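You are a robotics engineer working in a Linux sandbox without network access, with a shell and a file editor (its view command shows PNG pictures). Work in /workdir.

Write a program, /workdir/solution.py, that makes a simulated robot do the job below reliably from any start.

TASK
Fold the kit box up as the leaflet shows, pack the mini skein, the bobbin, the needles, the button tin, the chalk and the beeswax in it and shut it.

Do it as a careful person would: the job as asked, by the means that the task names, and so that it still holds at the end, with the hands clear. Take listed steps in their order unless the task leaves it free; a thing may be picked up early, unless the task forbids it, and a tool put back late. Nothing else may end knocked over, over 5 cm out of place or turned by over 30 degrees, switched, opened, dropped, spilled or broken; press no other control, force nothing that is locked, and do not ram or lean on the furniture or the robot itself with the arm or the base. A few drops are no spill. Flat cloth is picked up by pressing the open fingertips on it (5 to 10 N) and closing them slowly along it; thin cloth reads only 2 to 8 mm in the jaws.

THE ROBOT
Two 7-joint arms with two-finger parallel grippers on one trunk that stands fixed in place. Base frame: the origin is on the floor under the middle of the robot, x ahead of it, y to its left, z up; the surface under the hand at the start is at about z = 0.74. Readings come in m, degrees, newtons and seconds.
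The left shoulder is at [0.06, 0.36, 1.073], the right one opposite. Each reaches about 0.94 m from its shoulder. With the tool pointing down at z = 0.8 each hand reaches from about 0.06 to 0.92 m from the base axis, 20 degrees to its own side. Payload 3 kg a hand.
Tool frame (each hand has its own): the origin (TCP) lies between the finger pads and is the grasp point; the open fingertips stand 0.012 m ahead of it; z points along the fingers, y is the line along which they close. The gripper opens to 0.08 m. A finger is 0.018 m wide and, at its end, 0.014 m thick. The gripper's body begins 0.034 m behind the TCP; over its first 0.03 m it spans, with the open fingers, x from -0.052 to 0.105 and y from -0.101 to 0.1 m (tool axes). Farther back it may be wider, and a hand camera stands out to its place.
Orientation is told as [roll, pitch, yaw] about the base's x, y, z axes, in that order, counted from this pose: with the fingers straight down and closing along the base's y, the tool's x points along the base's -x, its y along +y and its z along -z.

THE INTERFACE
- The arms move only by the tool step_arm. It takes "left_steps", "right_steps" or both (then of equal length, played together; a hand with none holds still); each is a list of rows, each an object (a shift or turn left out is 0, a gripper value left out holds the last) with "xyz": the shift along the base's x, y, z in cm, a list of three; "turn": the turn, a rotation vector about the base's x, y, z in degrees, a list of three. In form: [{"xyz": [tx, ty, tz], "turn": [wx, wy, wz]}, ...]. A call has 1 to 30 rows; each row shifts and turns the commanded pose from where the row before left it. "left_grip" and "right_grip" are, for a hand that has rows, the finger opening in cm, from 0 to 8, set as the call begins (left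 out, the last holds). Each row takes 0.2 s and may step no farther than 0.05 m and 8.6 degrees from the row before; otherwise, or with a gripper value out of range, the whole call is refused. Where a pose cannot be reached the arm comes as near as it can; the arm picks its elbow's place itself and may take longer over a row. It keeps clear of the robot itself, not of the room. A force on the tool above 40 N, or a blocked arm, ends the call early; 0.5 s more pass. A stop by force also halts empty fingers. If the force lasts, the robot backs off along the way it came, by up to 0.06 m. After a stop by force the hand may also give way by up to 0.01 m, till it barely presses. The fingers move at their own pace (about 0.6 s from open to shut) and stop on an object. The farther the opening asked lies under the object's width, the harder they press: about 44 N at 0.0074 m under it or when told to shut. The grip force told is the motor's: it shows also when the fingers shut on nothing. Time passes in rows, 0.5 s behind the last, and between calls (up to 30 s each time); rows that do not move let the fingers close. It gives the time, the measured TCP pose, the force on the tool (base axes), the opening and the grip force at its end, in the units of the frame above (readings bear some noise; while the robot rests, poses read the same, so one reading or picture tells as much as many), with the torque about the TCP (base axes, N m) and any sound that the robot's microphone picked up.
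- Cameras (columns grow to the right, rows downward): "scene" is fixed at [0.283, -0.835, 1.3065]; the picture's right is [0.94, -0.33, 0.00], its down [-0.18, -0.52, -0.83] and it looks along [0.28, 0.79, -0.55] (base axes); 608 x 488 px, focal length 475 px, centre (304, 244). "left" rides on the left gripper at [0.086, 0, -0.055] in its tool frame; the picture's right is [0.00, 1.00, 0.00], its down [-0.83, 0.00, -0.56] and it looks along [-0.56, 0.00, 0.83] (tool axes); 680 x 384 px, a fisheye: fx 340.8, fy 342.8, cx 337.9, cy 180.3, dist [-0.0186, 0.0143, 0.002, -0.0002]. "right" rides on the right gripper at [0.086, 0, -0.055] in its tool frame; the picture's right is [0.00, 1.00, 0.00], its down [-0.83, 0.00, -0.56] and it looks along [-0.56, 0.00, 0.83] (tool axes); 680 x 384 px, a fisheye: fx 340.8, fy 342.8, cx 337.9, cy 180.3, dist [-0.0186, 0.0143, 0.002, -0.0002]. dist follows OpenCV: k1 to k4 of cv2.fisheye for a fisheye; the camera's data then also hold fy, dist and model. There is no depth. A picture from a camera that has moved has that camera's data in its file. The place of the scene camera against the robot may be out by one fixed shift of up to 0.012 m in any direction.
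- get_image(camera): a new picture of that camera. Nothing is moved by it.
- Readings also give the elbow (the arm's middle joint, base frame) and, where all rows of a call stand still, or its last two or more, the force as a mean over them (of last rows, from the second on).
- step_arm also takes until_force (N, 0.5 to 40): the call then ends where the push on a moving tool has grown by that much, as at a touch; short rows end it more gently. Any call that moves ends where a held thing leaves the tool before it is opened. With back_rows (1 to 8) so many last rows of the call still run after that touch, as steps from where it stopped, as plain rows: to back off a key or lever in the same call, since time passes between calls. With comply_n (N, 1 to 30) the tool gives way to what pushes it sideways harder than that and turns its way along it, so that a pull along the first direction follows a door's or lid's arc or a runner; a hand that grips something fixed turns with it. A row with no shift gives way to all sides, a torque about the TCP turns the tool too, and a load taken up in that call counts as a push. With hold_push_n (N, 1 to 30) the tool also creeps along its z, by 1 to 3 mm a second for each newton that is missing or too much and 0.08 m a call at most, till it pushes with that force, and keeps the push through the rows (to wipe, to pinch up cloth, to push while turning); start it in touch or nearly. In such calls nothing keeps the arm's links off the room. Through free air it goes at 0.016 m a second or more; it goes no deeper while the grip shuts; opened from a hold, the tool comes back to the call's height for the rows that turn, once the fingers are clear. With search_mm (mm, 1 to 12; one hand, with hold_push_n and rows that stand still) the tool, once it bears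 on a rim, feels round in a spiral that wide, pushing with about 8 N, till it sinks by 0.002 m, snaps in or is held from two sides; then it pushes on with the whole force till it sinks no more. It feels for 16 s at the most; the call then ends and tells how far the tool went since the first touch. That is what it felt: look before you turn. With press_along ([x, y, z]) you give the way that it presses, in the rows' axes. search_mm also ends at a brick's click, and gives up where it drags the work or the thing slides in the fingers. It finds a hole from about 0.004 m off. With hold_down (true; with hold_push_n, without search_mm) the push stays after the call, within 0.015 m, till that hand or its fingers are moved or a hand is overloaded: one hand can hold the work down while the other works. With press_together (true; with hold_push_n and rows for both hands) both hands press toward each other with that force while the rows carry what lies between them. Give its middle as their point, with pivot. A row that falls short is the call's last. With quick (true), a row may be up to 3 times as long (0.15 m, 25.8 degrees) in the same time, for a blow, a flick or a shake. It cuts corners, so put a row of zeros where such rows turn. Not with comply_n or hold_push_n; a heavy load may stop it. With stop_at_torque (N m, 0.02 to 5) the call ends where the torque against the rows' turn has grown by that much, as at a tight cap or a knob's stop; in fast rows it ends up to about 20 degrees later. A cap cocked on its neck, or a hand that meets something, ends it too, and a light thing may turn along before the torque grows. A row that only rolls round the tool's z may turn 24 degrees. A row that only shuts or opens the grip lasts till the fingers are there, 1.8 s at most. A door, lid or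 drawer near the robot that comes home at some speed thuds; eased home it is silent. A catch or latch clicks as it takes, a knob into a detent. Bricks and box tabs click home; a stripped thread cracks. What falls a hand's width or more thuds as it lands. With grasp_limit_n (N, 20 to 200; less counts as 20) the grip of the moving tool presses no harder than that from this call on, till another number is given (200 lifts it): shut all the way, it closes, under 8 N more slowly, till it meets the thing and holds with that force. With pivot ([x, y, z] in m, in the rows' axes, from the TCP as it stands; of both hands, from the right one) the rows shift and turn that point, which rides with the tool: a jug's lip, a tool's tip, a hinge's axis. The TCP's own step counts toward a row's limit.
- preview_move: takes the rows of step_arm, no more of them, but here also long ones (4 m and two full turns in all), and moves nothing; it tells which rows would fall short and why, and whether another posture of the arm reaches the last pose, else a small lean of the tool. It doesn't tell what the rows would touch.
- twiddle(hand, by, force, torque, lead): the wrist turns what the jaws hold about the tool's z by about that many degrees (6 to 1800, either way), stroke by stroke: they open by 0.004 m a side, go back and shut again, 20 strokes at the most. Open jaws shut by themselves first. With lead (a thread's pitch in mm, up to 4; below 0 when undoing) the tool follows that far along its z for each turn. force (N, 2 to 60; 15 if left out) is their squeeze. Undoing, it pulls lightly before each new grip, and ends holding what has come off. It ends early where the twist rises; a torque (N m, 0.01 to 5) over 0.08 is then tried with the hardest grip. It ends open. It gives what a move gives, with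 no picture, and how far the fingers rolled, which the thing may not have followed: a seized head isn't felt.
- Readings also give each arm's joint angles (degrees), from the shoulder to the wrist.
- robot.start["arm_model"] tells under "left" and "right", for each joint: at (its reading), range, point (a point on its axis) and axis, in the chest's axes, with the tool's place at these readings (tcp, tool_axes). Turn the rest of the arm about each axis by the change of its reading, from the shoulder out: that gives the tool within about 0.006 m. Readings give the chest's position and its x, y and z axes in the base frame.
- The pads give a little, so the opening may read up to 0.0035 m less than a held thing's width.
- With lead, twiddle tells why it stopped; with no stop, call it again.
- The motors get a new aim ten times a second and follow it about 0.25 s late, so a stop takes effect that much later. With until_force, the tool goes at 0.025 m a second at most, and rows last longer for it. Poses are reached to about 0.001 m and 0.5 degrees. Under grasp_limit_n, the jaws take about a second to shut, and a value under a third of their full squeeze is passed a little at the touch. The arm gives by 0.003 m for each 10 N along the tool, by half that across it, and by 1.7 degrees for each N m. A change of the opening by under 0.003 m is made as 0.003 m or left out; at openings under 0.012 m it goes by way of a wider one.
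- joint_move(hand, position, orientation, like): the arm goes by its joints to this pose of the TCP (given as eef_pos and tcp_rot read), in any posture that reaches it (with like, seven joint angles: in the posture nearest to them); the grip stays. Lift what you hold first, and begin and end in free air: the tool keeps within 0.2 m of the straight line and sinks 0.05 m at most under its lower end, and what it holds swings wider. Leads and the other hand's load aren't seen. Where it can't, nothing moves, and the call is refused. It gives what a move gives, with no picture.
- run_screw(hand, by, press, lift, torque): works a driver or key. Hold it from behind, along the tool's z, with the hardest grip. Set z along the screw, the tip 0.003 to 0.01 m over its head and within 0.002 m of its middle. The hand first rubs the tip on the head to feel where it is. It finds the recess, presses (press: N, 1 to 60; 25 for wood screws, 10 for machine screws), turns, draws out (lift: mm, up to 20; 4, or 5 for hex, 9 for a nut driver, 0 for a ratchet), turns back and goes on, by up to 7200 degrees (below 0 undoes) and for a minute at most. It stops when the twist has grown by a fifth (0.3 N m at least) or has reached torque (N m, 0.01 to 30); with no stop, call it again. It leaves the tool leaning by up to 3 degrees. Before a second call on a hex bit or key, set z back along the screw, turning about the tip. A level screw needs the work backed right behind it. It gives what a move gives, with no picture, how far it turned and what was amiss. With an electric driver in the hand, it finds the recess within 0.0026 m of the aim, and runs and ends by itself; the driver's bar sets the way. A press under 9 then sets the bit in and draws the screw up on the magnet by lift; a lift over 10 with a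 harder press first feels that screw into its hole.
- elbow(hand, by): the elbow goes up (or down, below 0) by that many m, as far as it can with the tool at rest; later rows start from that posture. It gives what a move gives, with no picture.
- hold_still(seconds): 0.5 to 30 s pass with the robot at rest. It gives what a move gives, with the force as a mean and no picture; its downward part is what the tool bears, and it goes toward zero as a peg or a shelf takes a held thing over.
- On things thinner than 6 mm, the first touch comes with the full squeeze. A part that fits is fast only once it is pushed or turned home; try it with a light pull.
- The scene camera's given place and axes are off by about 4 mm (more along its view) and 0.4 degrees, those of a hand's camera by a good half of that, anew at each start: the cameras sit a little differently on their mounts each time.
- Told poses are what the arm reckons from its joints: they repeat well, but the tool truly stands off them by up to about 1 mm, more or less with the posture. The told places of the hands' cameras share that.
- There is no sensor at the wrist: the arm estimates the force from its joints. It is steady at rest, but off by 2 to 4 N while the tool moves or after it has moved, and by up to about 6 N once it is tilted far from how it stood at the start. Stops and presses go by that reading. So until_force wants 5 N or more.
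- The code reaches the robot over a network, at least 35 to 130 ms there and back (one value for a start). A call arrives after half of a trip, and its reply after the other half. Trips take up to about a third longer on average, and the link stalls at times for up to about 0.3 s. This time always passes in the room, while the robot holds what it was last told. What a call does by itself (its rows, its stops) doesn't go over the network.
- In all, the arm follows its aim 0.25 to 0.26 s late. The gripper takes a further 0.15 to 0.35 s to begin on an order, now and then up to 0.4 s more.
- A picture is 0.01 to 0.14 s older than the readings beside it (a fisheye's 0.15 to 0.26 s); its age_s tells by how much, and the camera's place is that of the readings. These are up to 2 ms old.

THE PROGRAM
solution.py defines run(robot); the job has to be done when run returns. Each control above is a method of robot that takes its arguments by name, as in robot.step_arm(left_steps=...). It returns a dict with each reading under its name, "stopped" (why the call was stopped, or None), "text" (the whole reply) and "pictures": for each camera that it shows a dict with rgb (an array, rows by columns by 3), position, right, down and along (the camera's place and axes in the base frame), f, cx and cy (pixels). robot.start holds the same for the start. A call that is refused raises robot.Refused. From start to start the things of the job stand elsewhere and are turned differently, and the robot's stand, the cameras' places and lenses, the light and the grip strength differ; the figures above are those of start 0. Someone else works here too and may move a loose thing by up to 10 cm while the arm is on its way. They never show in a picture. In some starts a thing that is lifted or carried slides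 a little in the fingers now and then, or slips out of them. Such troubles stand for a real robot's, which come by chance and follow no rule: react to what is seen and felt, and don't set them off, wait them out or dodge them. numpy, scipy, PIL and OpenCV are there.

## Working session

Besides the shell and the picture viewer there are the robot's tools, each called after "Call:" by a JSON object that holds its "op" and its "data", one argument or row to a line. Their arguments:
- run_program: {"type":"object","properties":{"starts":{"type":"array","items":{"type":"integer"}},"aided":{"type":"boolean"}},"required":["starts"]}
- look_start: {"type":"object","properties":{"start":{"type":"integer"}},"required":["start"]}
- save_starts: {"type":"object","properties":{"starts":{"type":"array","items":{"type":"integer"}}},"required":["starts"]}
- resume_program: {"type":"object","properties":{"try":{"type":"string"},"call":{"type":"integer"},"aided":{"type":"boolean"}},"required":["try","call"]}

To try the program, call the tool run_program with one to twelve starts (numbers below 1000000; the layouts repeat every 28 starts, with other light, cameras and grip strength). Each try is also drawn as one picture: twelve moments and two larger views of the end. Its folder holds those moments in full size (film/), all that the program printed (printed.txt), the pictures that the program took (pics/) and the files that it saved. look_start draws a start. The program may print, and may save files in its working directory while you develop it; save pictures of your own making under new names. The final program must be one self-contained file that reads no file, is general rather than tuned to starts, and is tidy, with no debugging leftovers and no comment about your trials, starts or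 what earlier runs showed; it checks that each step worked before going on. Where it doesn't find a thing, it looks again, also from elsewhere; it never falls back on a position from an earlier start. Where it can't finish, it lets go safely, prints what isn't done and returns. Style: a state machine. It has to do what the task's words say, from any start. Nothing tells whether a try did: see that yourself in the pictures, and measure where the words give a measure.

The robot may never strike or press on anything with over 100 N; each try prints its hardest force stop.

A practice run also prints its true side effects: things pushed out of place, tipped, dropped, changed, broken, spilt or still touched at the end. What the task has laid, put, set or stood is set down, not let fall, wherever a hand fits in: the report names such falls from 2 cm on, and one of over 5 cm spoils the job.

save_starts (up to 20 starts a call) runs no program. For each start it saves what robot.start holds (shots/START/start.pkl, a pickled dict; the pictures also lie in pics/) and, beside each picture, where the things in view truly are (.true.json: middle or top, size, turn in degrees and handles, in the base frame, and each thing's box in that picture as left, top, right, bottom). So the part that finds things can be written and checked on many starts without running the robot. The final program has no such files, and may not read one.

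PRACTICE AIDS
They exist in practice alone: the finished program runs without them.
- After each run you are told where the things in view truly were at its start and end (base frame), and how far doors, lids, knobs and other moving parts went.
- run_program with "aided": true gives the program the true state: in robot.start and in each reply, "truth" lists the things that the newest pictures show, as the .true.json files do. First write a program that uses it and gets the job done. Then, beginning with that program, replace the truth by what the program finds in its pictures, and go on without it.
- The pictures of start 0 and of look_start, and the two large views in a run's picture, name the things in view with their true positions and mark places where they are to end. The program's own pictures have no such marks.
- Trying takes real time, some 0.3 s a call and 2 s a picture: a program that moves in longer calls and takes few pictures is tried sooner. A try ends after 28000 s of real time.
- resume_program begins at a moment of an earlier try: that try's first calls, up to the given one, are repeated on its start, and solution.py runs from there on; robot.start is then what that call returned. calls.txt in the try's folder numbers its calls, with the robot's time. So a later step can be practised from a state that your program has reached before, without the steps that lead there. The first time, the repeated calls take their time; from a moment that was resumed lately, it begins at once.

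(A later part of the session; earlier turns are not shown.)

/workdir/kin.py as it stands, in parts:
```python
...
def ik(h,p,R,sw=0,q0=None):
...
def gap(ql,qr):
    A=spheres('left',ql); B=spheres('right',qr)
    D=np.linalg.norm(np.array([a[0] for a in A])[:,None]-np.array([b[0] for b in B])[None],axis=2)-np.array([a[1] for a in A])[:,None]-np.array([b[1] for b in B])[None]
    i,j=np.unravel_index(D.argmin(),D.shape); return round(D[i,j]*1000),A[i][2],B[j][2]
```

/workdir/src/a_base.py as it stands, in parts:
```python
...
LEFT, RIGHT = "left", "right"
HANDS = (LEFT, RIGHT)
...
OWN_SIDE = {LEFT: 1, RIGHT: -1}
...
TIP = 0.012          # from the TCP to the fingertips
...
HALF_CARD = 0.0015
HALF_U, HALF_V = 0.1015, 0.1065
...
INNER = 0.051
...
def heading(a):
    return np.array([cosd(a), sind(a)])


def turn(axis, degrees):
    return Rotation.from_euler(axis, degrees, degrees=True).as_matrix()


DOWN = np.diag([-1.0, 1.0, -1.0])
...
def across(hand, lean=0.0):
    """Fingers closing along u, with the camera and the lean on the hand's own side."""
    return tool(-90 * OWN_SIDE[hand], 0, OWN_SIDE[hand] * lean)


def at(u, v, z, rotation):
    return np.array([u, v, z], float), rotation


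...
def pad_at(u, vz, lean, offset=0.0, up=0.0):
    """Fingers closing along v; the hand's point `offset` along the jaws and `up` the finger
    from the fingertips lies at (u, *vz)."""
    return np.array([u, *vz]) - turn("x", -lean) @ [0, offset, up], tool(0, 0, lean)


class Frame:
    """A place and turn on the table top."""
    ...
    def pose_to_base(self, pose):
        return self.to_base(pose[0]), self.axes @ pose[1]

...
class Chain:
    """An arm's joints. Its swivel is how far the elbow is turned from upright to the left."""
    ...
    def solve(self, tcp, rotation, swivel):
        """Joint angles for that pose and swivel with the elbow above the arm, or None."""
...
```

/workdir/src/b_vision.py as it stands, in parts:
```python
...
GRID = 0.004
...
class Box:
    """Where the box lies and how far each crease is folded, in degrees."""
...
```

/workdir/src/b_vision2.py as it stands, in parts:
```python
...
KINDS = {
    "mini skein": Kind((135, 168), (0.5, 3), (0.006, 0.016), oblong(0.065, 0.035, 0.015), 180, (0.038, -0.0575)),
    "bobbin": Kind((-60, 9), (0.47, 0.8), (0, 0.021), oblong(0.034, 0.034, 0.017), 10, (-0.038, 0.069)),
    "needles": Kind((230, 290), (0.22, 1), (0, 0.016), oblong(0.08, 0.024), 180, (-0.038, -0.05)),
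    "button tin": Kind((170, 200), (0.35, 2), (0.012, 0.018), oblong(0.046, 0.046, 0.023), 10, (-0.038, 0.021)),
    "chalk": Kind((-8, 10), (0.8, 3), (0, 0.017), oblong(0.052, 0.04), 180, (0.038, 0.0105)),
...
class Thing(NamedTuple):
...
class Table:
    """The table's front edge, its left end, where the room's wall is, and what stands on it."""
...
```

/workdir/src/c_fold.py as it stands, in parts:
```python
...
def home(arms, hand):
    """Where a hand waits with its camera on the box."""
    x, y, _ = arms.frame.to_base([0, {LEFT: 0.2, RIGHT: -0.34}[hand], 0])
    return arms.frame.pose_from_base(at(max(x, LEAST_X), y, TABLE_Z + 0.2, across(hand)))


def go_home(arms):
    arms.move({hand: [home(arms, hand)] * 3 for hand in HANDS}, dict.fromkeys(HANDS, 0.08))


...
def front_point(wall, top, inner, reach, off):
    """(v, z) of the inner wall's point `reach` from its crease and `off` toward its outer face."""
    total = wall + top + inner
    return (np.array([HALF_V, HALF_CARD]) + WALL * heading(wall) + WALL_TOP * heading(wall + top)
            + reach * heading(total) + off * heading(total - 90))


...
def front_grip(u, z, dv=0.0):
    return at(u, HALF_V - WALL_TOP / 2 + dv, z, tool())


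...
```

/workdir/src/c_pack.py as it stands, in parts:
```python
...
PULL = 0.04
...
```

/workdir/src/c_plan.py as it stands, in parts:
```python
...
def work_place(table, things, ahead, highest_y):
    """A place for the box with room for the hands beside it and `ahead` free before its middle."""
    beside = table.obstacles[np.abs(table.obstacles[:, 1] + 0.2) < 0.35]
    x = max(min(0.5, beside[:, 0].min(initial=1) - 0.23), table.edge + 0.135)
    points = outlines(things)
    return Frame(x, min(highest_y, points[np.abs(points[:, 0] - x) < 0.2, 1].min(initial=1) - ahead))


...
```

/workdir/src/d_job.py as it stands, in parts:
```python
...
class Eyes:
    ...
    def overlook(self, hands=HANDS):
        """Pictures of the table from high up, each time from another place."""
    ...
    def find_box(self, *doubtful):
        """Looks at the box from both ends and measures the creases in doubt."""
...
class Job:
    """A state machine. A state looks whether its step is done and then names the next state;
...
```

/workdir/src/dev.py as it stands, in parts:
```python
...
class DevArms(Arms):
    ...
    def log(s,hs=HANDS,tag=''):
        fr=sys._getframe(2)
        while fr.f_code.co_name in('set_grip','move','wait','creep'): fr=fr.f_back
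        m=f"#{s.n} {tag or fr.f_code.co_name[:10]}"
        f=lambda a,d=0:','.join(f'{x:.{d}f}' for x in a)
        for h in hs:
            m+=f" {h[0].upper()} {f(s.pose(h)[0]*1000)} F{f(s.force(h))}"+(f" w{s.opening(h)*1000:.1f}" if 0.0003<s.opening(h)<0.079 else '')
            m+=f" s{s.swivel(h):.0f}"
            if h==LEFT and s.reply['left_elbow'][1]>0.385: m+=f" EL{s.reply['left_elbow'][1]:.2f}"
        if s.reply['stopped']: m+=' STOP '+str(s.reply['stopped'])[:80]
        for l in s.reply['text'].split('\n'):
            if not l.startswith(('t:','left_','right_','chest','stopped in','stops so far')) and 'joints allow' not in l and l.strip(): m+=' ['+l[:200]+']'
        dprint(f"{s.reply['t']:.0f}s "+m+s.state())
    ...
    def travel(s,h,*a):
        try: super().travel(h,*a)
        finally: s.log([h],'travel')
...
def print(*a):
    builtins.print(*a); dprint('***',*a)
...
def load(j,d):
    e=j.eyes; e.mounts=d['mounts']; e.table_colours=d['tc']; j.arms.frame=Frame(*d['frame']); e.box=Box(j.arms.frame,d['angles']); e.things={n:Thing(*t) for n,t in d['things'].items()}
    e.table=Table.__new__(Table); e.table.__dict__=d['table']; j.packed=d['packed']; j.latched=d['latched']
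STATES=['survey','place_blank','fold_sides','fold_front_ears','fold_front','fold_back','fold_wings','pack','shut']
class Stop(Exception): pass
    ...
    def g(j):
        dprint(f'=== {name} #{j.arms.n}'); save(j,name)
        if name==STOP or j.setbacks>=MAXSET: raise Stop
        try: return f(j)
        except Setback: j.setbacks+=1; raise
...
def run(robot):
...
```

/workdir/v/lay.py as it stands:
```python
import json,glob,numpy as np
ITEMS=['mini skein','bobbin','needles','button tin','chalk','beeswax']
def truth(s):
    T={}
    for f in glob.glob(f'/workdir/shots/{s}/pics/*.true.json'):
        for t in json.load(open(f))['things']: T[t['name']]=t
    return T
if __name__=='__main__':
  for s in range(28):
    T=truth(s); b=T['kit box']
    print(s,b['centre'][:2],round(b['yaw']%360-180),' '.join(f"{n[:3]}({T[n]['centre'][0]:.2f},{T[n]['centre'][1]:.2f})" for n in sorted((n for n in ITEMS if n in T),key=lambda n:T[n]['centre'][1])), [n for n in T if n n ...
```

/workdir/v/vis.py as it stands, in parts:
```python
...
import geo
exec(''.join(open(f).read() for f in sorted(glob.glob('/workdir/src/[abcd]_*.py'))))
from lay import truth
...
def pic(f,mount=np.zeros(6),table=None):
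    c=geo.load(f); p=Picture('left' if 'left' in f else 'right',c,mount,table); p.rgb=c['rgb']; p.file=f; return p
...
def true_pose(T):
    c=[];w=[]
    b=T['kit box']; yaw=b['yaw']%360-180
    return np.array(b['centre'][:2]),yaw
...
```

```bash
cd /workdir && head -c 1500 runs/083_start17/calls.txt; echo; sed -n 1,59p runs/083_start17/log.txt | cut -c1-130; python3 -c "
import pickle
S=pickle.load(open('shots/5/start.pkl','rb'))
print([k for k in S])
"
```

```text
1 1.3 s joint_move
2 3.6 s joint_move
3 4.5 s step_arm
4 4.6 s get_image
5 4.7 s get_image
6 7.7 s joint_move
7 11.6 s joint_move
8 12.7 s step_arm
9 12.8 s get_image
10 12.9 s get_image
11 14.6 s step_arm
12 14.7 s get_image
13 14.8 s get_image
14 17.2 s step_arm
15 19.2 s step_arm
16 22.0 s step_arm
17 23.6 s step_arm
18 25.7 s step_arm
19 25.8 s get_image
20 25.9 s get_image
21 27.1 s step_arm
22 27.2 s get_image
23 27.3 s get_image
24 30.4 s joint_move
25 32.2 s step_arm
26 35.0 s step_arm
27 36.7 s step_arm
28 38.3 s step_arm
29 40.5 s step_arm
30 41.6 s step_arm
31 46.4 s step_arm
32 50.4 s step_arm
33 52.5 s step_arm
34 55.7 s step_arm
35 59.2 s step_arm
36 62.2 s step_arm
37 65.2 s step_arm
38 68.1 s step_arm
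39 71.1 s step_arm
40 73.5 s step_arm
41 74.8 s step_arm
42 77.1 s step_arm
43 79.3 s step_arm
44 79.4 s get_image
45 79.5 s get_image
46 81.9 s joint_move
47 83.7 s step_arm
48 86.5 s step_arm
49 88.0 s step_arm
50 89.6 s step_arm
51 91.8 s step_arm
52 96.5 s step_arm
53 100.5 s step_arm
54 102.7 s step_arm
55 105.8 s step_arm
56 109.2 s step_arm
57 112.4 s step_arm
58 115.4 s step_arm
59 118.3 s step_arm
60 121.3 s step_arm
61 123.7 s step_arm
62 125.0 s step_arm
63 127.3 s step_arm
64 129.6 s step_arm
65 129.8 s get_image
66 129.9 s get_image
67 131.3 s step_arm
68 131.3 s get_image
69 131.4 s get_image
70 133.2 s step_arm
71 136.1 s step_arm
72 137.9 s step_arm
73 141.8 s step_arm
74 145.4 s hold_still
75 148.6 s step_arm
76 151.0 s step_arm
77 151.7 s step_a
=== survey #0
1s #1 travel L 320,299,330 F2,2,-2 s-1 EL0.41 | 390,-28 y0 
4s #2 travel R 320,-150,330 F0,-2,-0 s-0 | 390,-28 y0 
4s #3 overlook L 320,300,330 F-1,2,-2 s-1 EL0.41 R 320,-150,330 F0,-1,-1 s-0 | 390,-28 y0 
8s #6 travel L 32,200,200 F1,0,-0 s0 | 2,-0 y0 
12s #7 travel R 32,-339,200 F0,0,0 s-1 | 2,-0 y0 
13s #8 go_home L 32,200,200 F-2,-1,-1 s0 R 32,-339,200 F0,0,0 s-1 | 2,-0 y0 
   things need(1,-1)m1.1 bobb(2,-0)m1.1 butt(0,-1)m0.3 mini(-0,-1)m1.9 chal(1,-1)m1.0 bees(1,-1)m0.7
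   == survey #10 (0.391,-0.028,-0.3) q=0.00 err 1.2,0.0,-0.3 
   table 0.23400000000000012 0.5280000000000011 19743 {'left': array([ 0.8,  0.3, -1. , -0.5, -0.4, -2. ]), 'right': array([ 0.7, 
=== place_blank #10
15s #11 go_home L 32,200,200 F-2,-1,-1 s0 R 32,-339,200 F0,0,0 s-1 | 2,-0 y0 
   == track 0.1s #13 (0.391,-0.028,-0.3) q=0.97 err 1.1,0.1,-0.3 
17s #14 drag_blank L -0,60,6 F-1,1,-2 s2 R -1,-239,6 F1,1,1 s0 | -1,-0 y0 
19s #15 drag_blank L -0,60,4 F0,2,5 s2 R -0,-240,3 F-1,-2,6 s0 | -1,1 y0 
22s #16 drag_blank L 9,-43,4 F1,4,7 s3 R 9,-343,3 F-1,0,8 s0 | 9,-99 y0 
24s #17 drag_blank L -0,60,100 F2,1,-3 s3 R -1,-240,100 F1,-1,-1 s4 | 0,4 y-0 
=== place_blank #17
26s #18 go_home L 22,200,200 F0,1,-1 s-1 R 21,-340,200 F0,-1,-1 s4 | 1,-7 y0 
   == track 0.1s #20 (0.400,-0.127,0.4) q=0.96 err 1.4,-0.0,0.4 
=== fold_sides #20
27s #21 go_home L 21,201,200 F0,2,-2 s-1 R 17,-340,200 F-0,-1,1 s4 | -1,0 y-0 
   == track 0.1s #23 (0.400,-0.127,0.4) q=0.97 err 1.5,-0.3,0.4 RS=1/0 LS=0/0
30s #24 travel R 141,-200,160 F-1,-1,0 s-23 | -1,0 y-0 
32s #25 close_in L -140,200,160 F1,1,-2 s-7 R 140,-200,160 F-0,-1,-2 s-23 | -1,0 y-0 
35s #26 close_in L -122,0,7 F3,1,-3 s5 R 170,0,8 F-1,-1,1 s-28 | -1,0 y-0 
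37s #27 close_in L -122,0,4 F-2,2,3 s6 R 170,-0,4 F1,-2,2 s-28 | -1,0 y-0 
38s #28 close_in L -116,1,4 F-6,4,4 s6 R 163,-0,4 F1,-1,1 s-28 | -1,0 y-0 
40s #29 squeeze L -114,0,4 F-22,4,7 s7 R 161,-1,4 F18,-1,4 s-27 | -0,0 y-0 
42s #30 squeeze L -114,-0,4 F-26,2,4 s7 R 161,-1,4 F22,-1,3 s-27 | -0,-1 y-0 
46s #31 lift_edge L -91,-1,39 F-16,3,12 s21 | -0,-1 y-0 RS=57
50s #32 lift_edge L -167,0,6 F1,1,-0 s1 R 162,-0,4 F-2,-2,5 s-27 | -1,0 y-0 RS=25
52s #33 run L -119,0,36 F-3,0,0 s0 R 162,-0,4 F3,-3,7 s-27 | -0,-1 y-0 RS=82
56s #34 run L -80,-1,28 F-13,5,12 s0 | 2,-1 y-0 RFE=-7 RS=141 RBE=-7
59s #35 run L -77,-1,25 F-11,3,9 s0 | 2,-1 y-0 RFE=-22 RS=146 RBE=-22
62s #36 run L -77,-1,24 F-9,2,7 s0 | 2,-1 y-0 RFE=-25 RS=147 RBE=-26
65s #37 run L -77,-1,24 F-9,2,6 s0 | 2,-1 y-0 RFE=-27 RBE=-28
68s #38 run L -77,-1,24 F-8,0,5 s0 | 2,-1 y-0 
71s #39 run L -77,-1,25 F-6,1,3 s0 | 2,-1 y-0 RBE=-27
74s #40 run L -134,-0,41 F3,1,-1 s1 R 163,0,4 F3,-2,4 s-27 | -0,0 y-0 RFE=-12 RS=88 RBE=-12
75s #41 run L -134,1,110 F1,0,-2 s1 R 175,0,113 F-0,-1,0 s-28 | -0,0 y-0 
77s #42 run L -140,200,160 F-0,-1,-2 s1 R 140,-199,160 F2,-0,0 s-23 | -0,0 y-0 
=== fold_sides #42
79s #43 go_home L 21,200,200 F2,0,-1 s1 R 17,-340,201 F1,-0,-1 s-46 | -0,0 y-0 
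   == track 0.2s #45 (0.401,-0.127,0.4) q=0.92 err 1.2,-0.4,0.4 RS=87/88 LS=1/-0 RFE=0/-12 RBE=0/-12
82s #46 travel R 140,-200,160 F-1,-2,-1 s-24 | -1,0 y-0 
84s #47 close_in L -140,199,160 F2,2,-4 s2 R 140,-200,160 F1,0,1 s-24 | -1,0 y-0 
86s #48 close_in R 121,0,7 F0,-1,-0 s-39 L -119,-0,5 F-1,2,-2 s-2 | -1,0 y-0 
88s #49 close_in R 121,-0,4 F0,-1,4 s-39 L -119,-0,2 F0,2,0 s-2 | -1,0 y-0 
90s #50 close_in R 115,-1,4 F5,-2,4 s-38 L -111,-1,3 F-2,-1,-4 s-2 | 1,-1 y-0 RS=90
92s #51 squeeze R 113,-2,4 F24,-0,6 s-37 L -111,-2,2 F-21,0,4 s-1 | -0,-2 y-0 RS=92
96s #52 lift_edge R 93,-1,39 F13,-3,10 s-24 | 2,-2 y-0 LS=57 RS=93
100s #53 lift_edge R 166,-0,6 F-0,-1,1 s-22 L -110,-0,2 F1,-2,3 s-2 | 4,-1 y-0 LS=26 RS=89
103s #54 run R 119,-0,37 F6,-2,4 s-19 L -111,-1,2 F-3,-2,2 s-2 | 1,-1 y-0 LS=82 RS=91
106s #55 run R 79,0,30 F9,-2,14 s-17 | 1,-1 y-0 LFE=-6 LS=140 RS=92 LBE=-6
109s #56 run R 77,1,27 F8,-3,13 s-17 | 1,-1 y-0 LFE=-19 LS=145 LBE=-20
112s #57 run R 76,0,25 F7,-2,14 s-17 | 1,-1 y-0 LFE=-27 LS=148 LBE=-27
115s #58 run R 76,0,25 F6,-2,12 s-17 | 1,-1 y-0 LFE=-28 LBE=-28
118s #59 run R 76,0,25 F6,-2,12 s-17 | 1,-1 y-0 
['stopped', 'text', 't', 'left_eef_pos', 'left_tcp_rot', 'left_ft_force', 'left_wrist_torque', 'left_gripper_width', 'left_gripper_force', 'left_joint angles', 'left_elbow', 'right_eef_pos', 'right_tcp_rot', 'right_ft_force', 'right_wrist_torque', 'right_gripper_width', 'right_gripper_force', 'right_joint angles', 'right_elbow', 'chest position', 'chest axes', 'pictures', 'arm_model']
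```

```bash
cd /workdir && cat > v/k3.py <<'EOF'
import sys; sys.path.insert(0,'/workdir')
from kin import *
exec(open('/workdir/src/a_base.py').read()); exec(open('/workdir/src/c_fold.py').read())
np.set_printoptions(precision=0,suppress=True,linewidth=200)
def sol(h,fr,pose,sw=0):
    p,R=fr.pose_to_base(pose); return ik(h,p-R[:,2]*TIP,R,sw)
for xc,yc in ((0.40,-0.127),(0.39,-0.15)):
  fr=Frame(xc,yc,0)
  ql,_=sol('left',fr,pad_at(-0.06,front_point(90,0,0,INNER-0.016,HALF_CARD),15,0.02))
  ql2,_=sol('left',fr,front_grip(-0.05,0))
  ql3,_=sol('left',fr,pad_at(-0.06,(0.099,0.1),20,0.02))
  for lean in (12,5,0):
    for sw in (25,0,-25,-45):
      m=f'x{xc} y{yc} lean{lean} sw{sw}'
      for z,lu in ((0.025,0),(0.07,0),(0.07,11),(0.075,0),(0.11,15)):
        q,e=sol('right',fr,at(-HALF_U,-0.075,z,turn('y',lu)@across(RIGHT,lean)),sw)
        m+=f' | z{z} lu{lu} q2 {q[1]:.0f} q4 {q[3]:.0f} e{e*1e3:.0f}'
        if z==0.025: m+=f' gap {gap(ql3,q)} {gap(ql,q)[0]} {gap(ql2,q)[0]}'
      print(m)
EOF
python3 v/k3.py
```

```text
x0.4 y-0.127 lean12 sw25 | z0.025 lu0 q2 26 q4 165 e0 gap (49, 'hand', 'fore') 52 56 | z0.07 lu0 q2 25 q4 170 e0 | z0.07 lu11 q2 25 q4 167 e0 | z0.075 lu0 q2 25 q4 171 e0 | z0.11 lu15 q2 -27 q4 167 e0
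x0.4 y-0.127 lean12 sw0 | z0.025 lu0 q2 11 q4 162 e0 gap (35, 'hand', 'fore') 39 56 | z0.07 lu0 q2 -3 q4 172 e0 | z0.07 lu11 q2 -4 q4 170 e0 | z0.075 lu0 q2 -5 q4 173 e0 | z0.11 lu15 q2 -13 q4 170 e0
x0.4 y-0.127 lean12 sw-25 | z0.025 lu0 q2 26 q4 170 e0 gap (69, 'hand', 'flange') 67 56 | z0.07 lu0 q2 24 q4 171 e0 | z0.07 lu11 q2 -24 q4 171 e0 | z0.075 lu0 q2 24 q4 172 e0 | z0.11 lu15 q2 -27 q4 171 e0
x0.4 y-0.127 lean12 sw-45 | z0.025 lu0 q2 45 q4 164 e0 gap (44, 'hand', 'fore') 47 56 | z0.07 lu0 q2 44 q4 170 e0 | z0.07 lu11 q2 -44 q4 167 e0 | z0.075 lu0 q2 44 q4 171 e0 | z0.11 lu15 q2 -45 q4 168 e0
x0.4 y-0.127 lean5 sw25 | z0.025 lu0 q2 27 q4 164 e0 gap (46, 'hand', 'fore') 50 48 | z0.07 lu0 q2 25 q4 170 e0 | z0.07 lu11 q2 25 q4 166 e0 | z0.075 lu0 q2 25 q4 170 e0 | z0.11 lu15 q2 -27 q4 165 e0
x0.4 y-0.127 lean5 sw0 | z0.025 lu0 q2 12 q4 164 e0 gap (46, 'hand', 'fore') 49 48 | z0.07 lu0 q2 -4 q4 174 e1 | z0.07 lu11 q2 -4 q4 170 e0 | z0.075 lu0 q2 -6 q4 174 e2 | z0.11 lu15 q2 -12 q4 169 e0
x0.4 y-0.127 lean5 sw-25 | z0.025 lu0 q2 28 q4 159 e0 gap (19, 'hand', 'fore') 23 42 | z0.07 lu0 q2 24 q4 171 e0 | z0.07 lu11 q2 -25 q4 169 e0 | z0.075 lu0 q2 24 q4 171 e0 | z0.11 lu15 q2 -27 q4 168 e0
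x0.4 y-0.127 lean5 sw-45 | z0.025 lu0 q2 46 q4 165 e0 gap (51, 'hand', 'flange') 50 48 | z0.07 lu0 q2 44 q4 169 e0 | z0.07 lu11 q2 -44 q4 166 e0 | z0.075 lu0 q2 -44 q4 170 e0 | z0.11 lu15 q2 -45 q4 166 e0
x0.4 y-0.127 lean0 sw25 | z0.025 lu0 q2 27 q4 164 e0 gap (36, 'hand', 'flange') 36 41 | z0.07 lu0 q2 25 q4 170 e0 | z0.07 lu11 q2 -25 q4 165 e0 | z0.075 lu0 q2 -25 q4 170 e0 | z0.11 lu15 q2 -27 q4 164 e0
x0.4 y-0.127 lean0 sw0 | z0.025 lu0 q2 11 q4 169 e0 gap (36, 'hand', 'flange') 36 41 | z0.07 lu0 q2 -6 q4 174 e3 | z0.07 lu11 q2 -3 q4 169 e0 | z0.075 lu0 q2 -8 q4 174 e4 | z0.11 lu15 q2 -12 q4 167 e0
x0.4 y-0.127 lean0 sw-25 | z0.025 lu0 q2 30 q4 154 e0 gap (-4, 'hand', 'fore') 1 15 | z0.07 lu0 q2 -25 q4 170 e0 | z0.07 lu11 q2 -25 q4 167 e0 | z0.075 lu0 q2 -25 q4 170 e0 | z0.11 lu15 q2 -27 q4 166 e0
x0.4 y-0.127 lean0 sw-45 | z0.025 lu0 q2 46 q4 164 e0 gap (36, 'hand', 'flange') 36 41 | z0.07 lu0 q2 44 q4 168 e0 | z0.07 lu11 q2 -45 q4 164 e0 | z0.075 lu0 q2 -44 q4 168 e0 | z0.11 lu15 q2 -45 q4 164 e0
x0.39 y-0.15 lean12 sw25 | z0.025 lu0 q2 26 q4 168 e0 gap (43, 'hand', 'fore') 47 56 | z0.07 lu0 q2 -25 q4 173 e0 | z0.07 lu11 q2 25 q4 170 e0 | z0.075 lu0 q2 -25 q4 174 e0 | z0.11 lu15 q2 -29 q4 170 e0
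x0.39 y-0.15 lean12 sw0 | z0.025 lu0 q2 10 q4 165 e0 gap (27, 'hand', 'fore') 31 55 | z0.07 lu0 q2 -5 q4 174 e3 | z0.07 lu11 q2 -6 q4 173 e0 | z0.075 lu0 q2 -6 q4 174 e6 | z0.11 lu15 q2 -16 q4 173 e0
x0.39 y-0.15 lean12 sw-25 | z0.025 lu0 q2 30 q4 165 e0 gap (69, 'hand', 'flange') 67 56 | z0.07 lu0 q2 25 q4 174 e1 | z0.07 lu11 q2 -25 q4 174 e1 | z0.075 lu0 q2 26 q4 174 e5 | z0.11 lu15 q2 -28 q4 174 e0
x0.39 y-0.15 lean12 sw-45 | z0.025 lu0 q2 44 q4 168 e0 gap (44, 'hand', 'fore') 48 56 | z0.07 lu0 q2 43 q4 173 e0 | z0.07 lu11 q2 -44 q4 170 e0 | z0.075 lu0 q2 43 q4 174 e0 | z0.11 lu15 q2 -45 q4 171 e0
x0.39 y-0.15 lean5 sw25 | z0.025 lu0 q2 26 q4 167 e0 gap (40, 'hand', 'fore') 43 48 | z0.07 lu0 q2 25 q4 173 e0 | z0.07 lu11 q2 25 q4 169 e0 | z0.075 lu0 q2 25 q4 174 e0 | z0.11 lu15 q2 -28 q4 169 e0
x0.39 y-0.15 lean5 sw0 | z0.025 lu0 q2 11 q4 166 e0 gap (32, 'hand', 'fore') 35 48 | z0.07 lu0 q2 -7 q4 174 e7 | z0.07 lu11 q2 -6 q4 173 e0 | z0.075 lu0 q2 -9 q4 174 e9 | z0.11 lu15 q2 -16 q4 172 e0
x0.39 y-0.15 lean5 sw-25 | z0.025 lu0 q2 27 q4 165 e0 gap (30, 'hand', 'fore') 34 48 | z0.07 lu0 q2 24 q4 174 e0 | z0.07 lu11 q2 -25 q4 172 e0 | z0.075 lu0 q2 25 q4 174 e2 | z0.11 lu15 q2 -28 q4 171 e0
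x0.39 y-0.15 lean5 sw-45 | z0.025 lu0 q2 45 q4 168 e0 gap (51, 'hand', 'flange') 50 48 | z0.07 lu0 q2 44 q4 173 e0 | z0.07 lu11 q2 -44 q4 169 e0 | z0.075 lu0 q2 44 q4 173 e0 | z0.11 lu15 q2 -46 q4 169 e0
x0.39 y-0.15 lean0 sw25 | z0.025 lu0 q2 27 q4 167 e0 gap (36, 'hand', 'flange') 36 41 | z0.07 lu0 q2 25 q4 173 e0 | z0.07 lu11 q2 -25 q4 169 e0 | z0.075 lu0 q2 25 q4 173 e0 | z0.11 lu15 q2 -28 q4 168 e0
x0.39 y-0.15 lean0 sw0 | z0.025 lu0 q2 11 q4 169 e0 gap (36, 'hand', 'flange') 36 41 | z0.07 lu0 q2 11 q4 174 e8 | z0.07 lu11 q2 -6 q4 173 e0 | z0.075 lu0 q2 -13 q4 174 e9 | z0.11 lu15 q2 -15 q4 171 e0
x0.39 y-0.15 lean0 sw-25 | z0.025 lu0 q2 28 q4 160 e0 gap (5, 'hand', 'fore') 9 24 | z0.07 lu0 q2 -25 q4 173 e0 | z0.07 lu11 q2 -25 q4 170 e0 | z0.075 lu0 q2 -25 q4 173 e0 | z0.11 lu15 q2 -28 q4 170 e0
x0.39 y-0.15 lean0 sw-45 | z0.025 lu0 q2 45 q4 167 e0 gap (36, 'hand', 'flange') 36 41 | z0.07 lu0 q2 -44 q4 172 e0 | z0.07 lu11 q2 -44 q4 167 e0 | z0.075 lu0 q2 -44 q4 172 e0 | z0.11 lu15 q2 -46 q4 167 e0
```

```bash
cd /workdir && cat > v/t_place.py <<'EOF'
exec(open('/workdir/v/vis.py').read())
off={'mini skein':90,'needles':90,'chalk':90,'beeswax':30,'bobbin':0,'button tin':0}
EDGE={0:.43,1:.43,2:.33,3:.28,4:.28,5:.38,6:.28,7:.33,8:.23,9:.33,10:.38,11:.38,12:.23,13:.28,14:.23,15:.28,16:.43,17:.23,18:.23,19:.43,20:.23,21:.33,22:.38,23:.38,24:.23,25:.38,26:.28,27:.28}
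fb=first_border
def first_border(v,axis,l,w): return fb(v,axis,l,w) if axis else int(round((EDGE[s]-0.1)/GRID))
out={}
for s in range(28):
    ps=[pic(f'shots/{s}/pics/000_{h}.png') for h in HANDS]
    T=truth(s); c,yaw=true_pose(T); b=Box(Frame(*c,yaw),{})
    th=[Thing(n,np.array(T[n]['centre'][:2]),(T[n]['yaw']+off[n])%KINDS[n].symmetry,0,0) for n in KINDS]
    t=Table(ps,b,th); g=work_place(t,th,0.275,1)
    out[s]=dict(frame=(*c,yaw),things=[tuple(x) for x in th],table=t.__dict__)
    print(s,'blank %.2f %.2f %.0f goal %.3f %.3f'%(*c,yaw,g.x,g.y),'near dist %.3f'%np.hypot(g.x-0.1-0.06,g.y-0.065+0.36),'y2 %.3f'%work_place(t,th,0.143,1).y, 'end',round(t.end,3),'edge',EDGE[s])
pickle.dump(out,open('v/layouts.pkl','wb'))
EOF
python3 v/t_place.py
```

```text
0 blank 0.59 -0.05 -26 goal 0.561 -0.083 near dist 0.454 y2 0.049 end 0.576 edge 0.43
1 blank 0.61 -0.04 11 goal 0.561 -0.103 near dist 0.444 y2 0.029 end 0.528 edge 0.43
2 blank 0.55 0.02 -27 goal 0.500 -0.058 near dist 0.414 y2 0.074 end 0.576 edge 0.33
3 blank 0.45 -0.02 10 goal 0.482 -0.061 near dist 0.398 y2 0.071 end 0.576 edge 0.28
4 blank 0.47 -0.14 -4 goal 0.500 -0.091 near dist 0.397 y2 0.041 end 0.528 edge 0.28
5 blank 0.52 -0.05 2 goal 0.513 -0.108 near dist 0.399 y2 0.024 end 0.524 edge 0.38
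6 blank 0.55 -0.04 -11 goal 0.500 -0.153 near dist 0.368 y2 -0.021 end 0.532 edge 0.28
7 blank 0.56 -0.01 -15 goal 0.500 -0.047 near dist 0.421 y2 0.085 end 0.576 edge 0.33
8 blank 0.41 -0.09 1 goal 0.394 -0.119 near dist 0.293 y2 0.013 end 0.528 edge 0.23
9 blank 0.52 0.03 -8 goal 0.500 -0.002 near dist 0.449 y2 0.130 end 0.576 edge 0.33
10 blank 0.53 -0.11 -14 goal 0.513 -0.151 near dist 0.381 y2 -0.019 end 0.524 edge 0.38
11 blank 0.66 -0.08 -17 goal 0.513 -0.138 near dist 0.386 y2 -0.006 end 0.528 edge 0.38
12 blank 0.49 -0.04 -2 goal 0.462 -0.067 near dist 0.378 y2 0.065 end 0.528 edge 0.23
13 blank 0.50 -0.15 -7 goal 0.430 -0.156 near dist 0.304 y2 -0.024 end 0.524 edge 0.28
14 blank 0.41 -0.05 31 goal 0.466 -0.116 near dist 0.354 y2 0.016 end 0.528 edge 0.23
15 blank 0.46 -0.12 -13 goal 0.414 -0.110 near dist 0.314 y2 0.022 end 0.528 edge 0.28
16 blank 0.70 -0.06 4 goal 0.561 -0.136 near dist 0.431 y2 -0.004 end 0.576 edge 0.43
17 blank 0.39 -0.03 0 goal 0.398 -0.091 near dist 0.313 y2 0.041 end 0.528 edge 0.23
18 blank 0.46 -0.00 -8 goal 0.458 -0.048 near dist 0.387 y2 0.084 end 0.628 edge 0.23
19 blank 0.59 -0.06 20 goal 0.561 -0.081 near dist 0.455 y2 0.051 end 0.576 edge 0.43
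20 blank 0.41 -0.02 8 goal 0.390 -0.030 near dist 0.351 y2 0.102 end 0.576 edge 0.23
21 blank 0.53 -0.07 -31 goal 0.500 -0.104 near dist 0.390 y2 0.028 end 0.58 edge 0.33
22 blank 0.59 -0.07 -30 goal 0.513 -0.124 near dist 0.392 y2 0.008 end 0.528 edge 0.38
23 blank 0.54 -0.03 -13 goal 0.513 -0.104 near dist 0.401 y2 0.028 end 0.528 edge 0.38
24 blank 0.45 0.04 3 goal 0.446 -0.037 near dist 0.385 y2 0.095 end 0.576 edge 0.23
25 blank 0.55 -0.07 -15 goal 0.513 -0.111 near dist 0.398 y2 0.021 end 0.532 edge 0.38
26 blank 0.45 -0.08 12 goal 0.438 -0.081 near dist 0.351 y2 0.051 end 0.58 edge 0.28
27 blank 0.51 -0.12 -13 goal 0.500 -0.128 near dist 0.379 y2 0.004 end 0.576 edge 0.28
```

```bash
cd /workdir && cat > v/fake.py <<'EOF'
"""kinematic dry run: python3 v/fake.py layout [layout..]  (v = verbose)"""
import sys,glob,pickle,time; sys.path.insert(0,'/workdir')
exec(''.join(open(f).read() for f in sorted(glob.glob('/workdir/src/[abcd]_*.py'))))
np.set_printoptions(precision=3,suppress=True,linewidth=200)
LAY=pickle.load(open('/workdir/v/layouts.pkl','rb'))
def rod(ax,a):
    K=np.zeros((7,3,3)); K[:,0,1]=-ax[:,2];K[:,0,2]=ax[:,1];K[:,1,0]=ax[:,2];K[:,1,2]=-ax[:,0];K[:,2,0]=-ax[:,1];K[:,2,1]=ax[:,0]
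    return np.eye(3)+np.sin(a)[:,None,None]*K+(1-np.cos(a))[:,None,None]*K@K
def cross(a,b): return np.array([a[1]*b[2]-a[2]*b[1],a[2]*b[0]-a[0]*b[2],a[0]*b[1]-a[1]*b[0]])
def fk(c,q):
    T=rod(c.axes/np.linalg.norm(c.axes,axis=1)[:,None],np.radians(q-c.rest)); R=np.eye(3); t=np.zeros(3); P=[];A=[]
    for p,a,j in zip(c.points,c.axes,T):
        P.append(R@p+t);A.append(R@a); t=t+R@(p-j@p); R=R@j
    return R@c.tcp+t,R@c.rotation,np.array(P),np.array(A)
def swv(P):
    d=P[5]-P[1]; l=cross([0,0,1],d); u=cross(d,l); o=P[3]-P[1]
    return np.degrees(np.arctan2(o@l/np.linalg.norm(l),o@u/np.linalg.norm(u)))
def track(c,q,p,R):
    for _ in range(12):
        t,Rt,P,A=fk(c,q); E=R@Rt.T; e=np.r_[p-t,0.15*np.array([E[2,1]-E[1,2],E[0,2]-E[2,0],E[1,0]-E[0,1]])]
        if np.linalg.norm(e)<2e-4: break
        J=np.r_[np.cross(A,t-P).T,0.3*A.T]
        for _ in range(2):
            dq=np.degrees(J.T@np.linalg.solve(J@J.T+1e-5*np.eye(6),e)); out=(q+dq<c.limits[0])|(q+dq>c.limits[1])
            if not out.any(): break
            J[:,out]=0
        q=np.clip(q+dq*min(1,15/np.abs(dq).max()),*c.limits)
    return q,np.linalg.norm(e),(t,Rt,P,A)
S12=np.linspace(0,1,8)[:,None]
def spheres(k):
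    t,R,P,A=k; z=R[:,2]
    parts=((P[3],P[5],0.065),(P[6]-z*0.15,P[6]+z*0.01,0.052),(P[5],P[6]-z*0.107,0.055),(t-z*0.065-R[:,1]*0.07,t-z*0.065+R[:,1]*0.07,0.035),(t-z*0.055+R[:,0]*0.086,t-z*0.08+R[:,0]*0.03,0.022))
    return np.vstack([a+(b-a)*S12 for a,b,r in parts]),np.repeat([r for *_,r in parts],8)
NM=['fore','flange','wrist','hand','cam']
class Fake:
    class Refused(Exception): pass
    def __init__(s,lay):
        s.start=pickle.load(open(f'/workdir/shots/{lay}/start.pkl','rb')); s.c={h:Chain(s.start,h) for h in HANDS}
        s.q={h:np.array(s.start[h+'_joint angles']) for h in HANDS}; s.k={h:fk(s.c[h],s.q[h]) for h in HANDS}
        s.cmd={h:s.k[h][:2] for h in HANDS}; s.w=dict.fromkeys(HANDS,0.08); s.t=0; s.stats={}; s.want=0.003
    def who(s):
        fr=sys._getframe(2); names=[]
        while fr:
            names.append((fr.f_code.co_name,fr.f_lineno)); fr=fr.f_back
        n=[x for x,_ in names if x not in('step_arm','joint_move','call','move','creep','set_grip','travel','wait','note','<module>','main')]
        st=[x for x in n if x in('survey','place_blank','fold_sides','fold_front_ears','fold_front','fold_back','fold_wings','pack','shut')]
        return (st[-1] if st else '')+'.'+n[0]
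    def note(s,w,hs,err):
        d=s.stats.setdefault(w,dict(gap=(9,''),el=0,err={},lim={},sw={}))
        (a,ra),(b,rb)=spheres(s.k[LEFT]),spheres(s.k[RIGHT]); D=np.linalg.norm(a[:,None]-b,axis=2)-ra[:,None]-rb
        i,j=np.unravel_index(D.argmin(),D.shape); d['gap']=min(d['gap'],(D[i,j],NM[i//8]+'/'+NM[j//8])); d['el']=max(d['el'],s.k[LEFT][2][3][1])
        for h in hs:
            m=np.minimum(s.q[h]-s.c[h].limits[0],s.c[h].limits[1]-s.q[h]); d['lim'][h]=min(d['lim'].get(h,(999,0)),(m.min(),m.argmin()+1))
            d['err'][h]=max(d['err'].get(h,0),err.get(h,0)); d['sw'][h]=swv(s.k[h][2])
    def reply(s):
        r=dict(s.start); r.update(stopped=None,text='click',t=s.t)
        for h in HANDS:
            p,R=s.cmd[h]; r[h+'_eef_pos']=p; r[h+'_tcp_rot']=Rotation.from_matrix(R@DOWN).as_euler('xyz',degrees=True); r[h+'_joint angles']=s.q[h]
            r[h+'_gripper_width']=s.w[h]; r[h+'_ft_force']=[-25*OWN_SIDE[h],0,0]
        return r
    def step_arm(s,**a):
        hs=[h for h in HANDS if h+'_steps' in a]; w=s.who()
        assert len({len(a[h+'_steps']) for h in hs})==1 and len(a[hs[0]+'_steps'])<=30
        for h in HANDS:
            if h+'_grip' in a:
                assert 0<=a[h+'_grip']<=8.0001,a[h+'_grip']
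                s.w[h]=a[h+'_grip']/100
                if s.w[h]<0.006: s.w[h]=0.009 if 'front' in w.split('.')[1] and h==LEFT else s.want if w.endswith('pick') else 0.003
        for k in range(len(a[hs[0]+'_steps'])):
            err={}; s.t+=0.2
            for h in hs:
                row=a[h+'_steps'][k]; assert np.linalg.norm(row['xyz'])<=5 and np.linalg.norm(row['turn'])<=8.6
                s.cmd[h]=s.cmd[h][0]+np.array(row['xyz'])/100,Rotation.from_rotvec(row['turn'],degrees=True).as_matrix()@s.cmd[h][1]
                s.q[h],err[h],s.k[h]=track(s.c[h],s.q[h],*s.cmd[h])
            s.note(w,hs,err)
        s.t+=0.6; return s.reply()
    def joint_move(s,hand,position,orientation,like):
        s.cmd[hand]=np.array(position),turn('xyz',orientation)@DOWN; w=s.who(); q0=s.q[hand]
        for f in np.linspace(0,1,10):
            s.q[hand]=q0+(np.array(like)-q0)*f; s.k[hand]=fk(s.c[hand],s.q[hand]); s.note(w+'*',[hand],{})
        s.t+=2.5; return s.reply()
    def hold_still(s,seconds): s.t+=seconds; return s.reply()
    def get_image(s,camera): r=s.reply(); return r
class FakeEyes(Eyes):
    def picture(s,h): return None
    def survey(s):
        s.overlook(); L=LAY[s.lay]; s.box=Box(Frame(*L['frame']),{}); s.arms.frame=s.box.frame
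        for hand in HANDS: s.arms.travel(hand, home(s.arms, hand), 0)
        go_home(s.arms); s.table=Table.__new__(Table); s.table.__dict__=L['table']; s.true={t[0]:Thing(*t) for t in L['things']}; s.note_things([])
    def note_things(s,p): s.things.update(s.true); return dict(s.true)
    def track_box(s,p,d=()): s.box=Box(s.arms.frame,s.box.angles); return True
Eyes=FakeEyes
def check(s): s.eyes.find_box()
Job.check_contents=check
_pick=pick; _pull=pull_in
def pick(arms,place,yaw,width): arms.robot.want=width; _pick(arms,place,yaw,width)
def pull_in(arms,thing,yaw,room): _pull(arms,thing,yaw,room); J.eyes.true[thing.name]=thing._replace(place=thing.place-PULL*heading(yaw)); print('  pull',thing.name,yaw)
def main():
    global J
    for lay in [int(x) for x in sys.argv[1:] if x.isdigit()]:
        r=Fake(lay); FakeEyes.lay=lay; J=Job(r); J.run(J.survey); print(f'=== layout {lay} t={r.t:.0f}')
        for w,d in r.stats.items():
            bad=d['gap'][0]<0.02 or d['el']>0.41 or max(d['err'].values())>0.001 or min(d['lim'].values())[0]<3
            if bad or 'v' in sys.argv:
                print(f"  {w:32s} gap {d['gap'][0]*1e3:.0f} {d['gap'][1]} el {d['el']:.2f} "+' '.join(f"{h[0].upper()}: q{d['lim'][h][1]} {d['lim'][h][0]:.0f} e{d['err'][h]*1e3:.0f} s{d['sw'][h]:.0f}" for h in d['lim']))
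main()
EOF
time python3 v/fake.py 17 v
```

```text
The box is folded, packed and shut.
=== layout 17 t=590
  survey.overlook*                 gap 111 hand/hand el 0.41 L: q4 11 e0 s-0 R: q4 20 e0 s0
  survey.overlook                  gap 240 hand/hand el 0.41 L: q4 12 e0 s-0 R: q4 20 e0 s0
  survey.survey*                   gap 181 wrist/hand el 0.41 L: q4 12 e0 s-0 R: q4 13 e0 s0
  survey.go_home                   gap 425 wrist/fore el 0.36 L: q4 21 e0 s-0 R: q4 13 e0 s0
  place_blank.go_home              gap 185 hand/hand el 0.36 L: q4 21 e0 s-1 R: q4 8 e0 s7
  place_blank.drag_blank           gap 131 hand/hand el 0.34 L: q4 21 e0 s3 R: q4 7 e0 s5
  fold_sides.go_home               gap 293 flange/fore el 0.37 L: q4 11 e0 s1 R: q4 15 e0 s18
  fold_sides.close_in*             gap 276 flange/hand el 0.33 R: q4 15 e0 s-25
  fold_sides.close_in              gap 73 hand/cam el 0.38 L: q4 8 e0 s1 R: q4 35 e0 s-39
  fold_sides.squeeze               gap 55 hand/cam el 0.17 L: q7 27 e0 s1 R: q4 45 e0 s-39
  fold_sides.lift_edge             gap 28 hand/cam el 0.23 L: q7 26 e0 s0 R: q4 37 e0 s-22
  fold_sides.run                   gap 41 flange/cam el 0.38 L: q4 8 e0 s-1 R: q4 33 e0 s-9
  fold_front_ears.go_home          gap 162 flange/flange el 0.34 L: q4 23 e0 s2 R: q4 1 e0 s-56
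  fold_front_ears.fold_ear         gap 74 flange/flange el 0.33 L: q4 19 e0 s-1
  fold_front_ears.take_wall        gap 125 flange/flange el 0.32 L: q4 14 e0 s1 R: q4 0 e0 s-29
  fold_front_ears.leave_wall       gap 123 flange/flange el 0.27 R: q4 0 e0 s-35
  fold_front.go_home               gap 184 hand/flange el 0.56 L: q4 16 e0 s44 R: q4 1 e0 s-54
  fold_front.raise_front           gap 67 hand/flange el 0.35 L: q4 7 e0 s3 R: q4 5 e0 s-52
  fold_front.take_wall             gap 188 hand/flange el 0.34 L: q4 9 e0 s2 R: q4 1 e0 s-53
  fold_front.roll_front            gap 52 hand/flange el 0.33 L: q4 9 e0 s-17
  fold_front.latch_front           gap 55 hand/hand el 0.13 L: q4 37 e0 s-17
  fold_front.leave_wall            gap 55 hand/hand el 0.13 R: q4 1 e0 s-48
  fold_front.slide_tray            gap 104 hand/hand el 0.37 L: q4 16 e0 s10
  fold_back.go_home                gap 167 flange/flange el 0.56 L: q4 12 e0 s40 R: q4 3 e0 s-49
  fold_back.fold_ear               gap 74 flange/flange el 0.56 R: q4 9 e0 s-18
  fold_back.take_wall              gap 132 flange/flange el 0.54 L: q1 3 e0 s27 R: q4 2 e0 s-12
  fold_back.leave_wall             gap 123 flange/flange el 0.46 L: q1 2 e0 s23
  fold_back.raise_lid              gap 90 flange/hand el 0.45 R: q4 0 e0 s-33 L: q1 2 e0 s24
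  fold_wings.go_home               gap 209 hand/flange el 0.54 L: q1 1 e0 s18 R: q4 17 e0 s-60
  fold_wings.close_in*             gap 430 wrist/wrist el 0.54 R: q4 17 e0 s-45
  fold_wings.close_in              gap 49 hand/cam el 0.52 L: q1 1 e0 s-48 R: q4 35 e0 s-54
  fold_wings.squeeze               gap 32 hand/cam el 0.07 L: q2 32 e0 s-49 R: q4 37 e0 s-53
  fold_wings.lift_edge             gap 7 hand/cam el 0.09 L: q2 32 e0 s-48 R: q4 29 e0 s-38
  fold_wings.run                   gap 37 flange/cam el 0.26 L: q1 12 e0 s-24 R: q4 32 e0 s-47
  fold_wings.take_front            gap 304 hand/flange el 0.27 L: q1 8 e0 s-20
  fold_wings.slide_tray            gap 194 hand/flange el 0.19 L: q4 31 e0 s-20
  pack.hover_over                  gap 244 wrist/flange el 0.68 L: q2 0 e195 s77
  pack.fetch                       gap 400 wrist/flange el 0.69 L: q2 0 e188 s70
  pack.pick                        gap 564 wrist/flange el 0.68 L: q2 0 e39 s64
  pack.put                         gap 238 wrist/flange el 0.50 L: q2 0 e142 s71
  pack.go_home                     gap 326 wrist/flange el 0.55 L: q1 15 e0 s71 R: q4 20 e0 s-60
  shut.go_home                     gap 430 wrist/wrist el 0.55 L: q2 29 e0 s68 R: q4 20 e0 s-65
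  shut.stand_lid                   gap 106 flange/hand el 0.55 R: q3 12 e0 s-47
  shut.bar_front                   gap 363 flange/hand el 0.55 L: q2 14 e0 s81 R: q4 16 e0 s-39
  shut.shut                        gap 355 flange/hand el 0.54 R: q4 17 e0 s-64
  shut.sweep_lid                   gap 236 flange/hand el 0.54 R: q4 12 e0 s-74
  shut.shut_lid                    gap 97 flange/flange el 0.58 R: q4 14 e0 s-65 L: q2 17 e0 s68
real	0m2.406s
user	0m2.385s
sys	0m0.103s
```

```bash
cd /workdir && python3 - <<'EOF'
import re
s=open('v/fake.py').read()
s=s.replace("        s.t+=0.6; return s.reply()","        if 'c' in sys.argv: print(w,' '.join(f'{h[0]} s{swv(s.k[h][2]):.0f}' for h in hs))\n        s.t+=0.6; return s.reply()")
open('v/fake.py','w').write(s)
EOF
python3 v/fake.py 17 c | sed -n 1,75p | paste - - - | column -t | cut -c1-200; for r in 075 077 078; do echo; echo $r; cut -c1-110 runs/${r}_start5/log.txt | grep -E ' L ' | awk '{o=$2" "$3; for(i=1;i<=NF;i++) if($i=="L"){o=o" "$(i+1); for(j=i+2;j<=i+6;j++){if($j=="R")break; if($j~/^s-?[0-9]/||$j~/^EL/) o=o" "$j}}; print o}' | tail -60 | paste - - - | column -t; done
```

```text
075

077

078bash: column: command not found
bash: column: command not found
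bash: column: command not found
bash: column: command not found
```

```bash
cd /workdir && python3 v/fake.py 17 c | sed -n 1,75p | sed 's/^[a-z_]*\.//' | paste - - - - - | cut -c1-200; for r in 075 077 078; do echo; echo $r; cut -c1-110 runs/${r}_start5/log.txt | grep -E ' L ' | awk '{o=$2" "$3; for(i=1;i<=NF;i++) if($i=="L"){o=o" "$(i+1); for(j=i+2;j<=i+6;j++){if($j=="R")break; if($j~/^s-?[0-9]/||$j~/^EL/) o=o" "$j}}; print o}' | tail -72 | paste - - - - ; done
```

```text
overlook l s-0 r s0	go_home l s-0 r s0	go_home l s-0 r s0	drag_blank l s3 r s-0	drag_blank l s2 r s0
drag_blank l s4 r s0	drag_blank l s3 r s5	go_home l s-1 r s7	go_home l s-1 r s7	close_in l s-8 r s-25
close_in l s5 r s-29	close_in l s5 r s-29	close_in l s5 r s-28	squeeze l s6 r s-28	lift_edge l s21
lift_edge l s2 r s-28	run l s2 r s-28	run l s2	run l s2	run l s2
run l s2	run l s2	run l s2	run l s2 r s-28	run l s1 r s-29
run l s0 r s-24	go_home l s2 r s-45	close_in l s1 r s-25	close_in l s1 r s-40	close_in l s0 r s-40
close_in l s1 r s-39	squeeze l s1 r s-39	lift_edge r s-26	lift_edge l s0 r s-22	run l s0 r s-19
run r s-17	run r s-18	run r s-18	run r s-18	run r s-18
run r s-18	run l s0 r s-20	run l s2 r s-18	run l s-1 r s-9	go_home l s1 r s18
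go_home l s1 r s18	fold_ear l s1	take_wall l s-5 r s-17	take_wall r s-17	fold_ear l s-4
fold_ear l s-4	leave_wall r s-15	fold_ear l s-4	take_wall l s1 r s-29	take_wall r s-29
fold_ear l s-2	fold_ear l s-1	leave_wall r s-35	go_home l s2 r s-56	go_home l s2 r s-56
raise_front l s2	take_wall l s2 r s-53	take_wall r s-53	raise_front r s-50	raise_front l s-6
raise_front l s-6 r s-52	raise_front l s-5	raise_front l s3	roll_front l s-5	roll_front l s-8
roll_front l s-8	roll_front l s-17	roll_front l s-17	latch_front l s-17	latch_front l s-17

075
#1 roll_front -50,139,74 s5	#3 roll_front -49,101,51 s4	#4 roll_front -51,103,19 s-3	#5 roll_front -50,101,20 s-2
#6 latch_fron -49,103,20 s-3	#7 latch_fron -50,104,13 s-3	#8 latch_fron -49,103,10 s-3	#9 latch_fron -50,103,11 s-3
#12 slide_tray -50,210,12 s-2	#13 slide_tray -50,104,122 s-1	#15 take_wall 105,65,25 s8	#16 take_wall 102,65,25 s8
#18 fold_ear 102,66,25 s8	#20 leave_wall 101,66,110 s7	#22 take_wall -105,65,25 s9	#23 take_wall -102,66,25 s9
#25 fold_ear -102,66,25 s9	#29 raise_lid -92,66,71 s7	#31 raise_lid -101,66,26 s9	#38 leave_wall -102,66,111 s3
#39 main -102,66,110 s3			

077
#1 fold_panel -141,-60,161 s1	#2 fold_panel -115,-259,5 s-3	#3 fold_panel -115,-259,3 s-3	#4 fold_panel -107,-260,3 s-3
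#5 squeeze -108,-262,3 s-3	#7 fold_panel -107,-259,1 s-3	#8 fold_panel -108,-261,1 s-3	#12 fold_panel -107,-260,1 s-3
#13 fold_panel -120,-259,111 s-2	#14 fold_panel -141,-60,161 s1	#15 go_home -0,200,201 s0	#19 main -98,196,101 s-0
#21 pick -98,196,30 s-2	#22 pick -97,195,8 s-1	#23 pick -97,195,9 s-2	#24 put 37,-56,30 s2
#25 put 38,-57,13 s2	#26 put 37,-56,86 s2	#27 main 23,459,100 s-6	#29 pick 24,459,41 s-8

078
#2 take_front 0,103,19 s-3	#3 take_front -0,104,19 s-3	#4 slide_tray 1,2,19 s-3	#5 slide_tray -0,104,129 s-3
#6 main -98,296,99 s-1	#8 pick -99,296,29 s-2	#9 pick -98,296,6 s-2	#10 pick -98,296,6 s-2
#11 put 38,-57,29 s5	#12 put 38,-57,12 s5	#13 put 38,-57,84 s5	#15 main 23,562,99 s-11
#17 pick 22,562,30 s-13	#18 pick 23,561,6 s-13	#19 pick 23,561,6 s-13	#21 put -37,70,30 s2
#22 put -37,70,12 s2	#23 put -37,70,84 s2	#24 main 62,463,100 s-6	#26 pick 61,462,30 s-7
#27 pick 61,463,7 s-7	#28 pick 61,463,7 s-7	#29 put -37,-49,31 s3	#30 put -37,-48,13 s4
#31 put -37,-48,84 s4	#32 main 125,332,100 s0	#34 pick 125,332,30 s-0	#35 pick 125,332,7 s-0
#36 pick 125,332,7 s-0	#37 put -37,22,31 s3	#38 put -38,23,12 s3	#39 put -37,22,85 s3
#40 main -56,376,101 s0	#42 pick -56,376,31 s-0	#43 pick -56,375,6 s-0	#44 pick -56,375,6 s-0
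#45 put 38,12,31 s2	#46 put 39,12,13 s2	#47 put 39,12,86 s1	#49 main 110,564,101 s-18
#51 pick 110,564,30 s-20	#52 pick 110,564,6 s-20	#53 pick 110,564,7 s-20	#55 put 38,68,30 s1
#56 put 39,67,13 s2	#57 put 39,67,86 s2	#58 go_home -0,201,201 s0	#62 bar_front 1,118,41 s15
#65 stand_lid 0,119,41 s15	#68 main 0,118,41 s15	#73 shut_lid 0,166,81 s5	#74 shut_lid 0,104,65 s8
```

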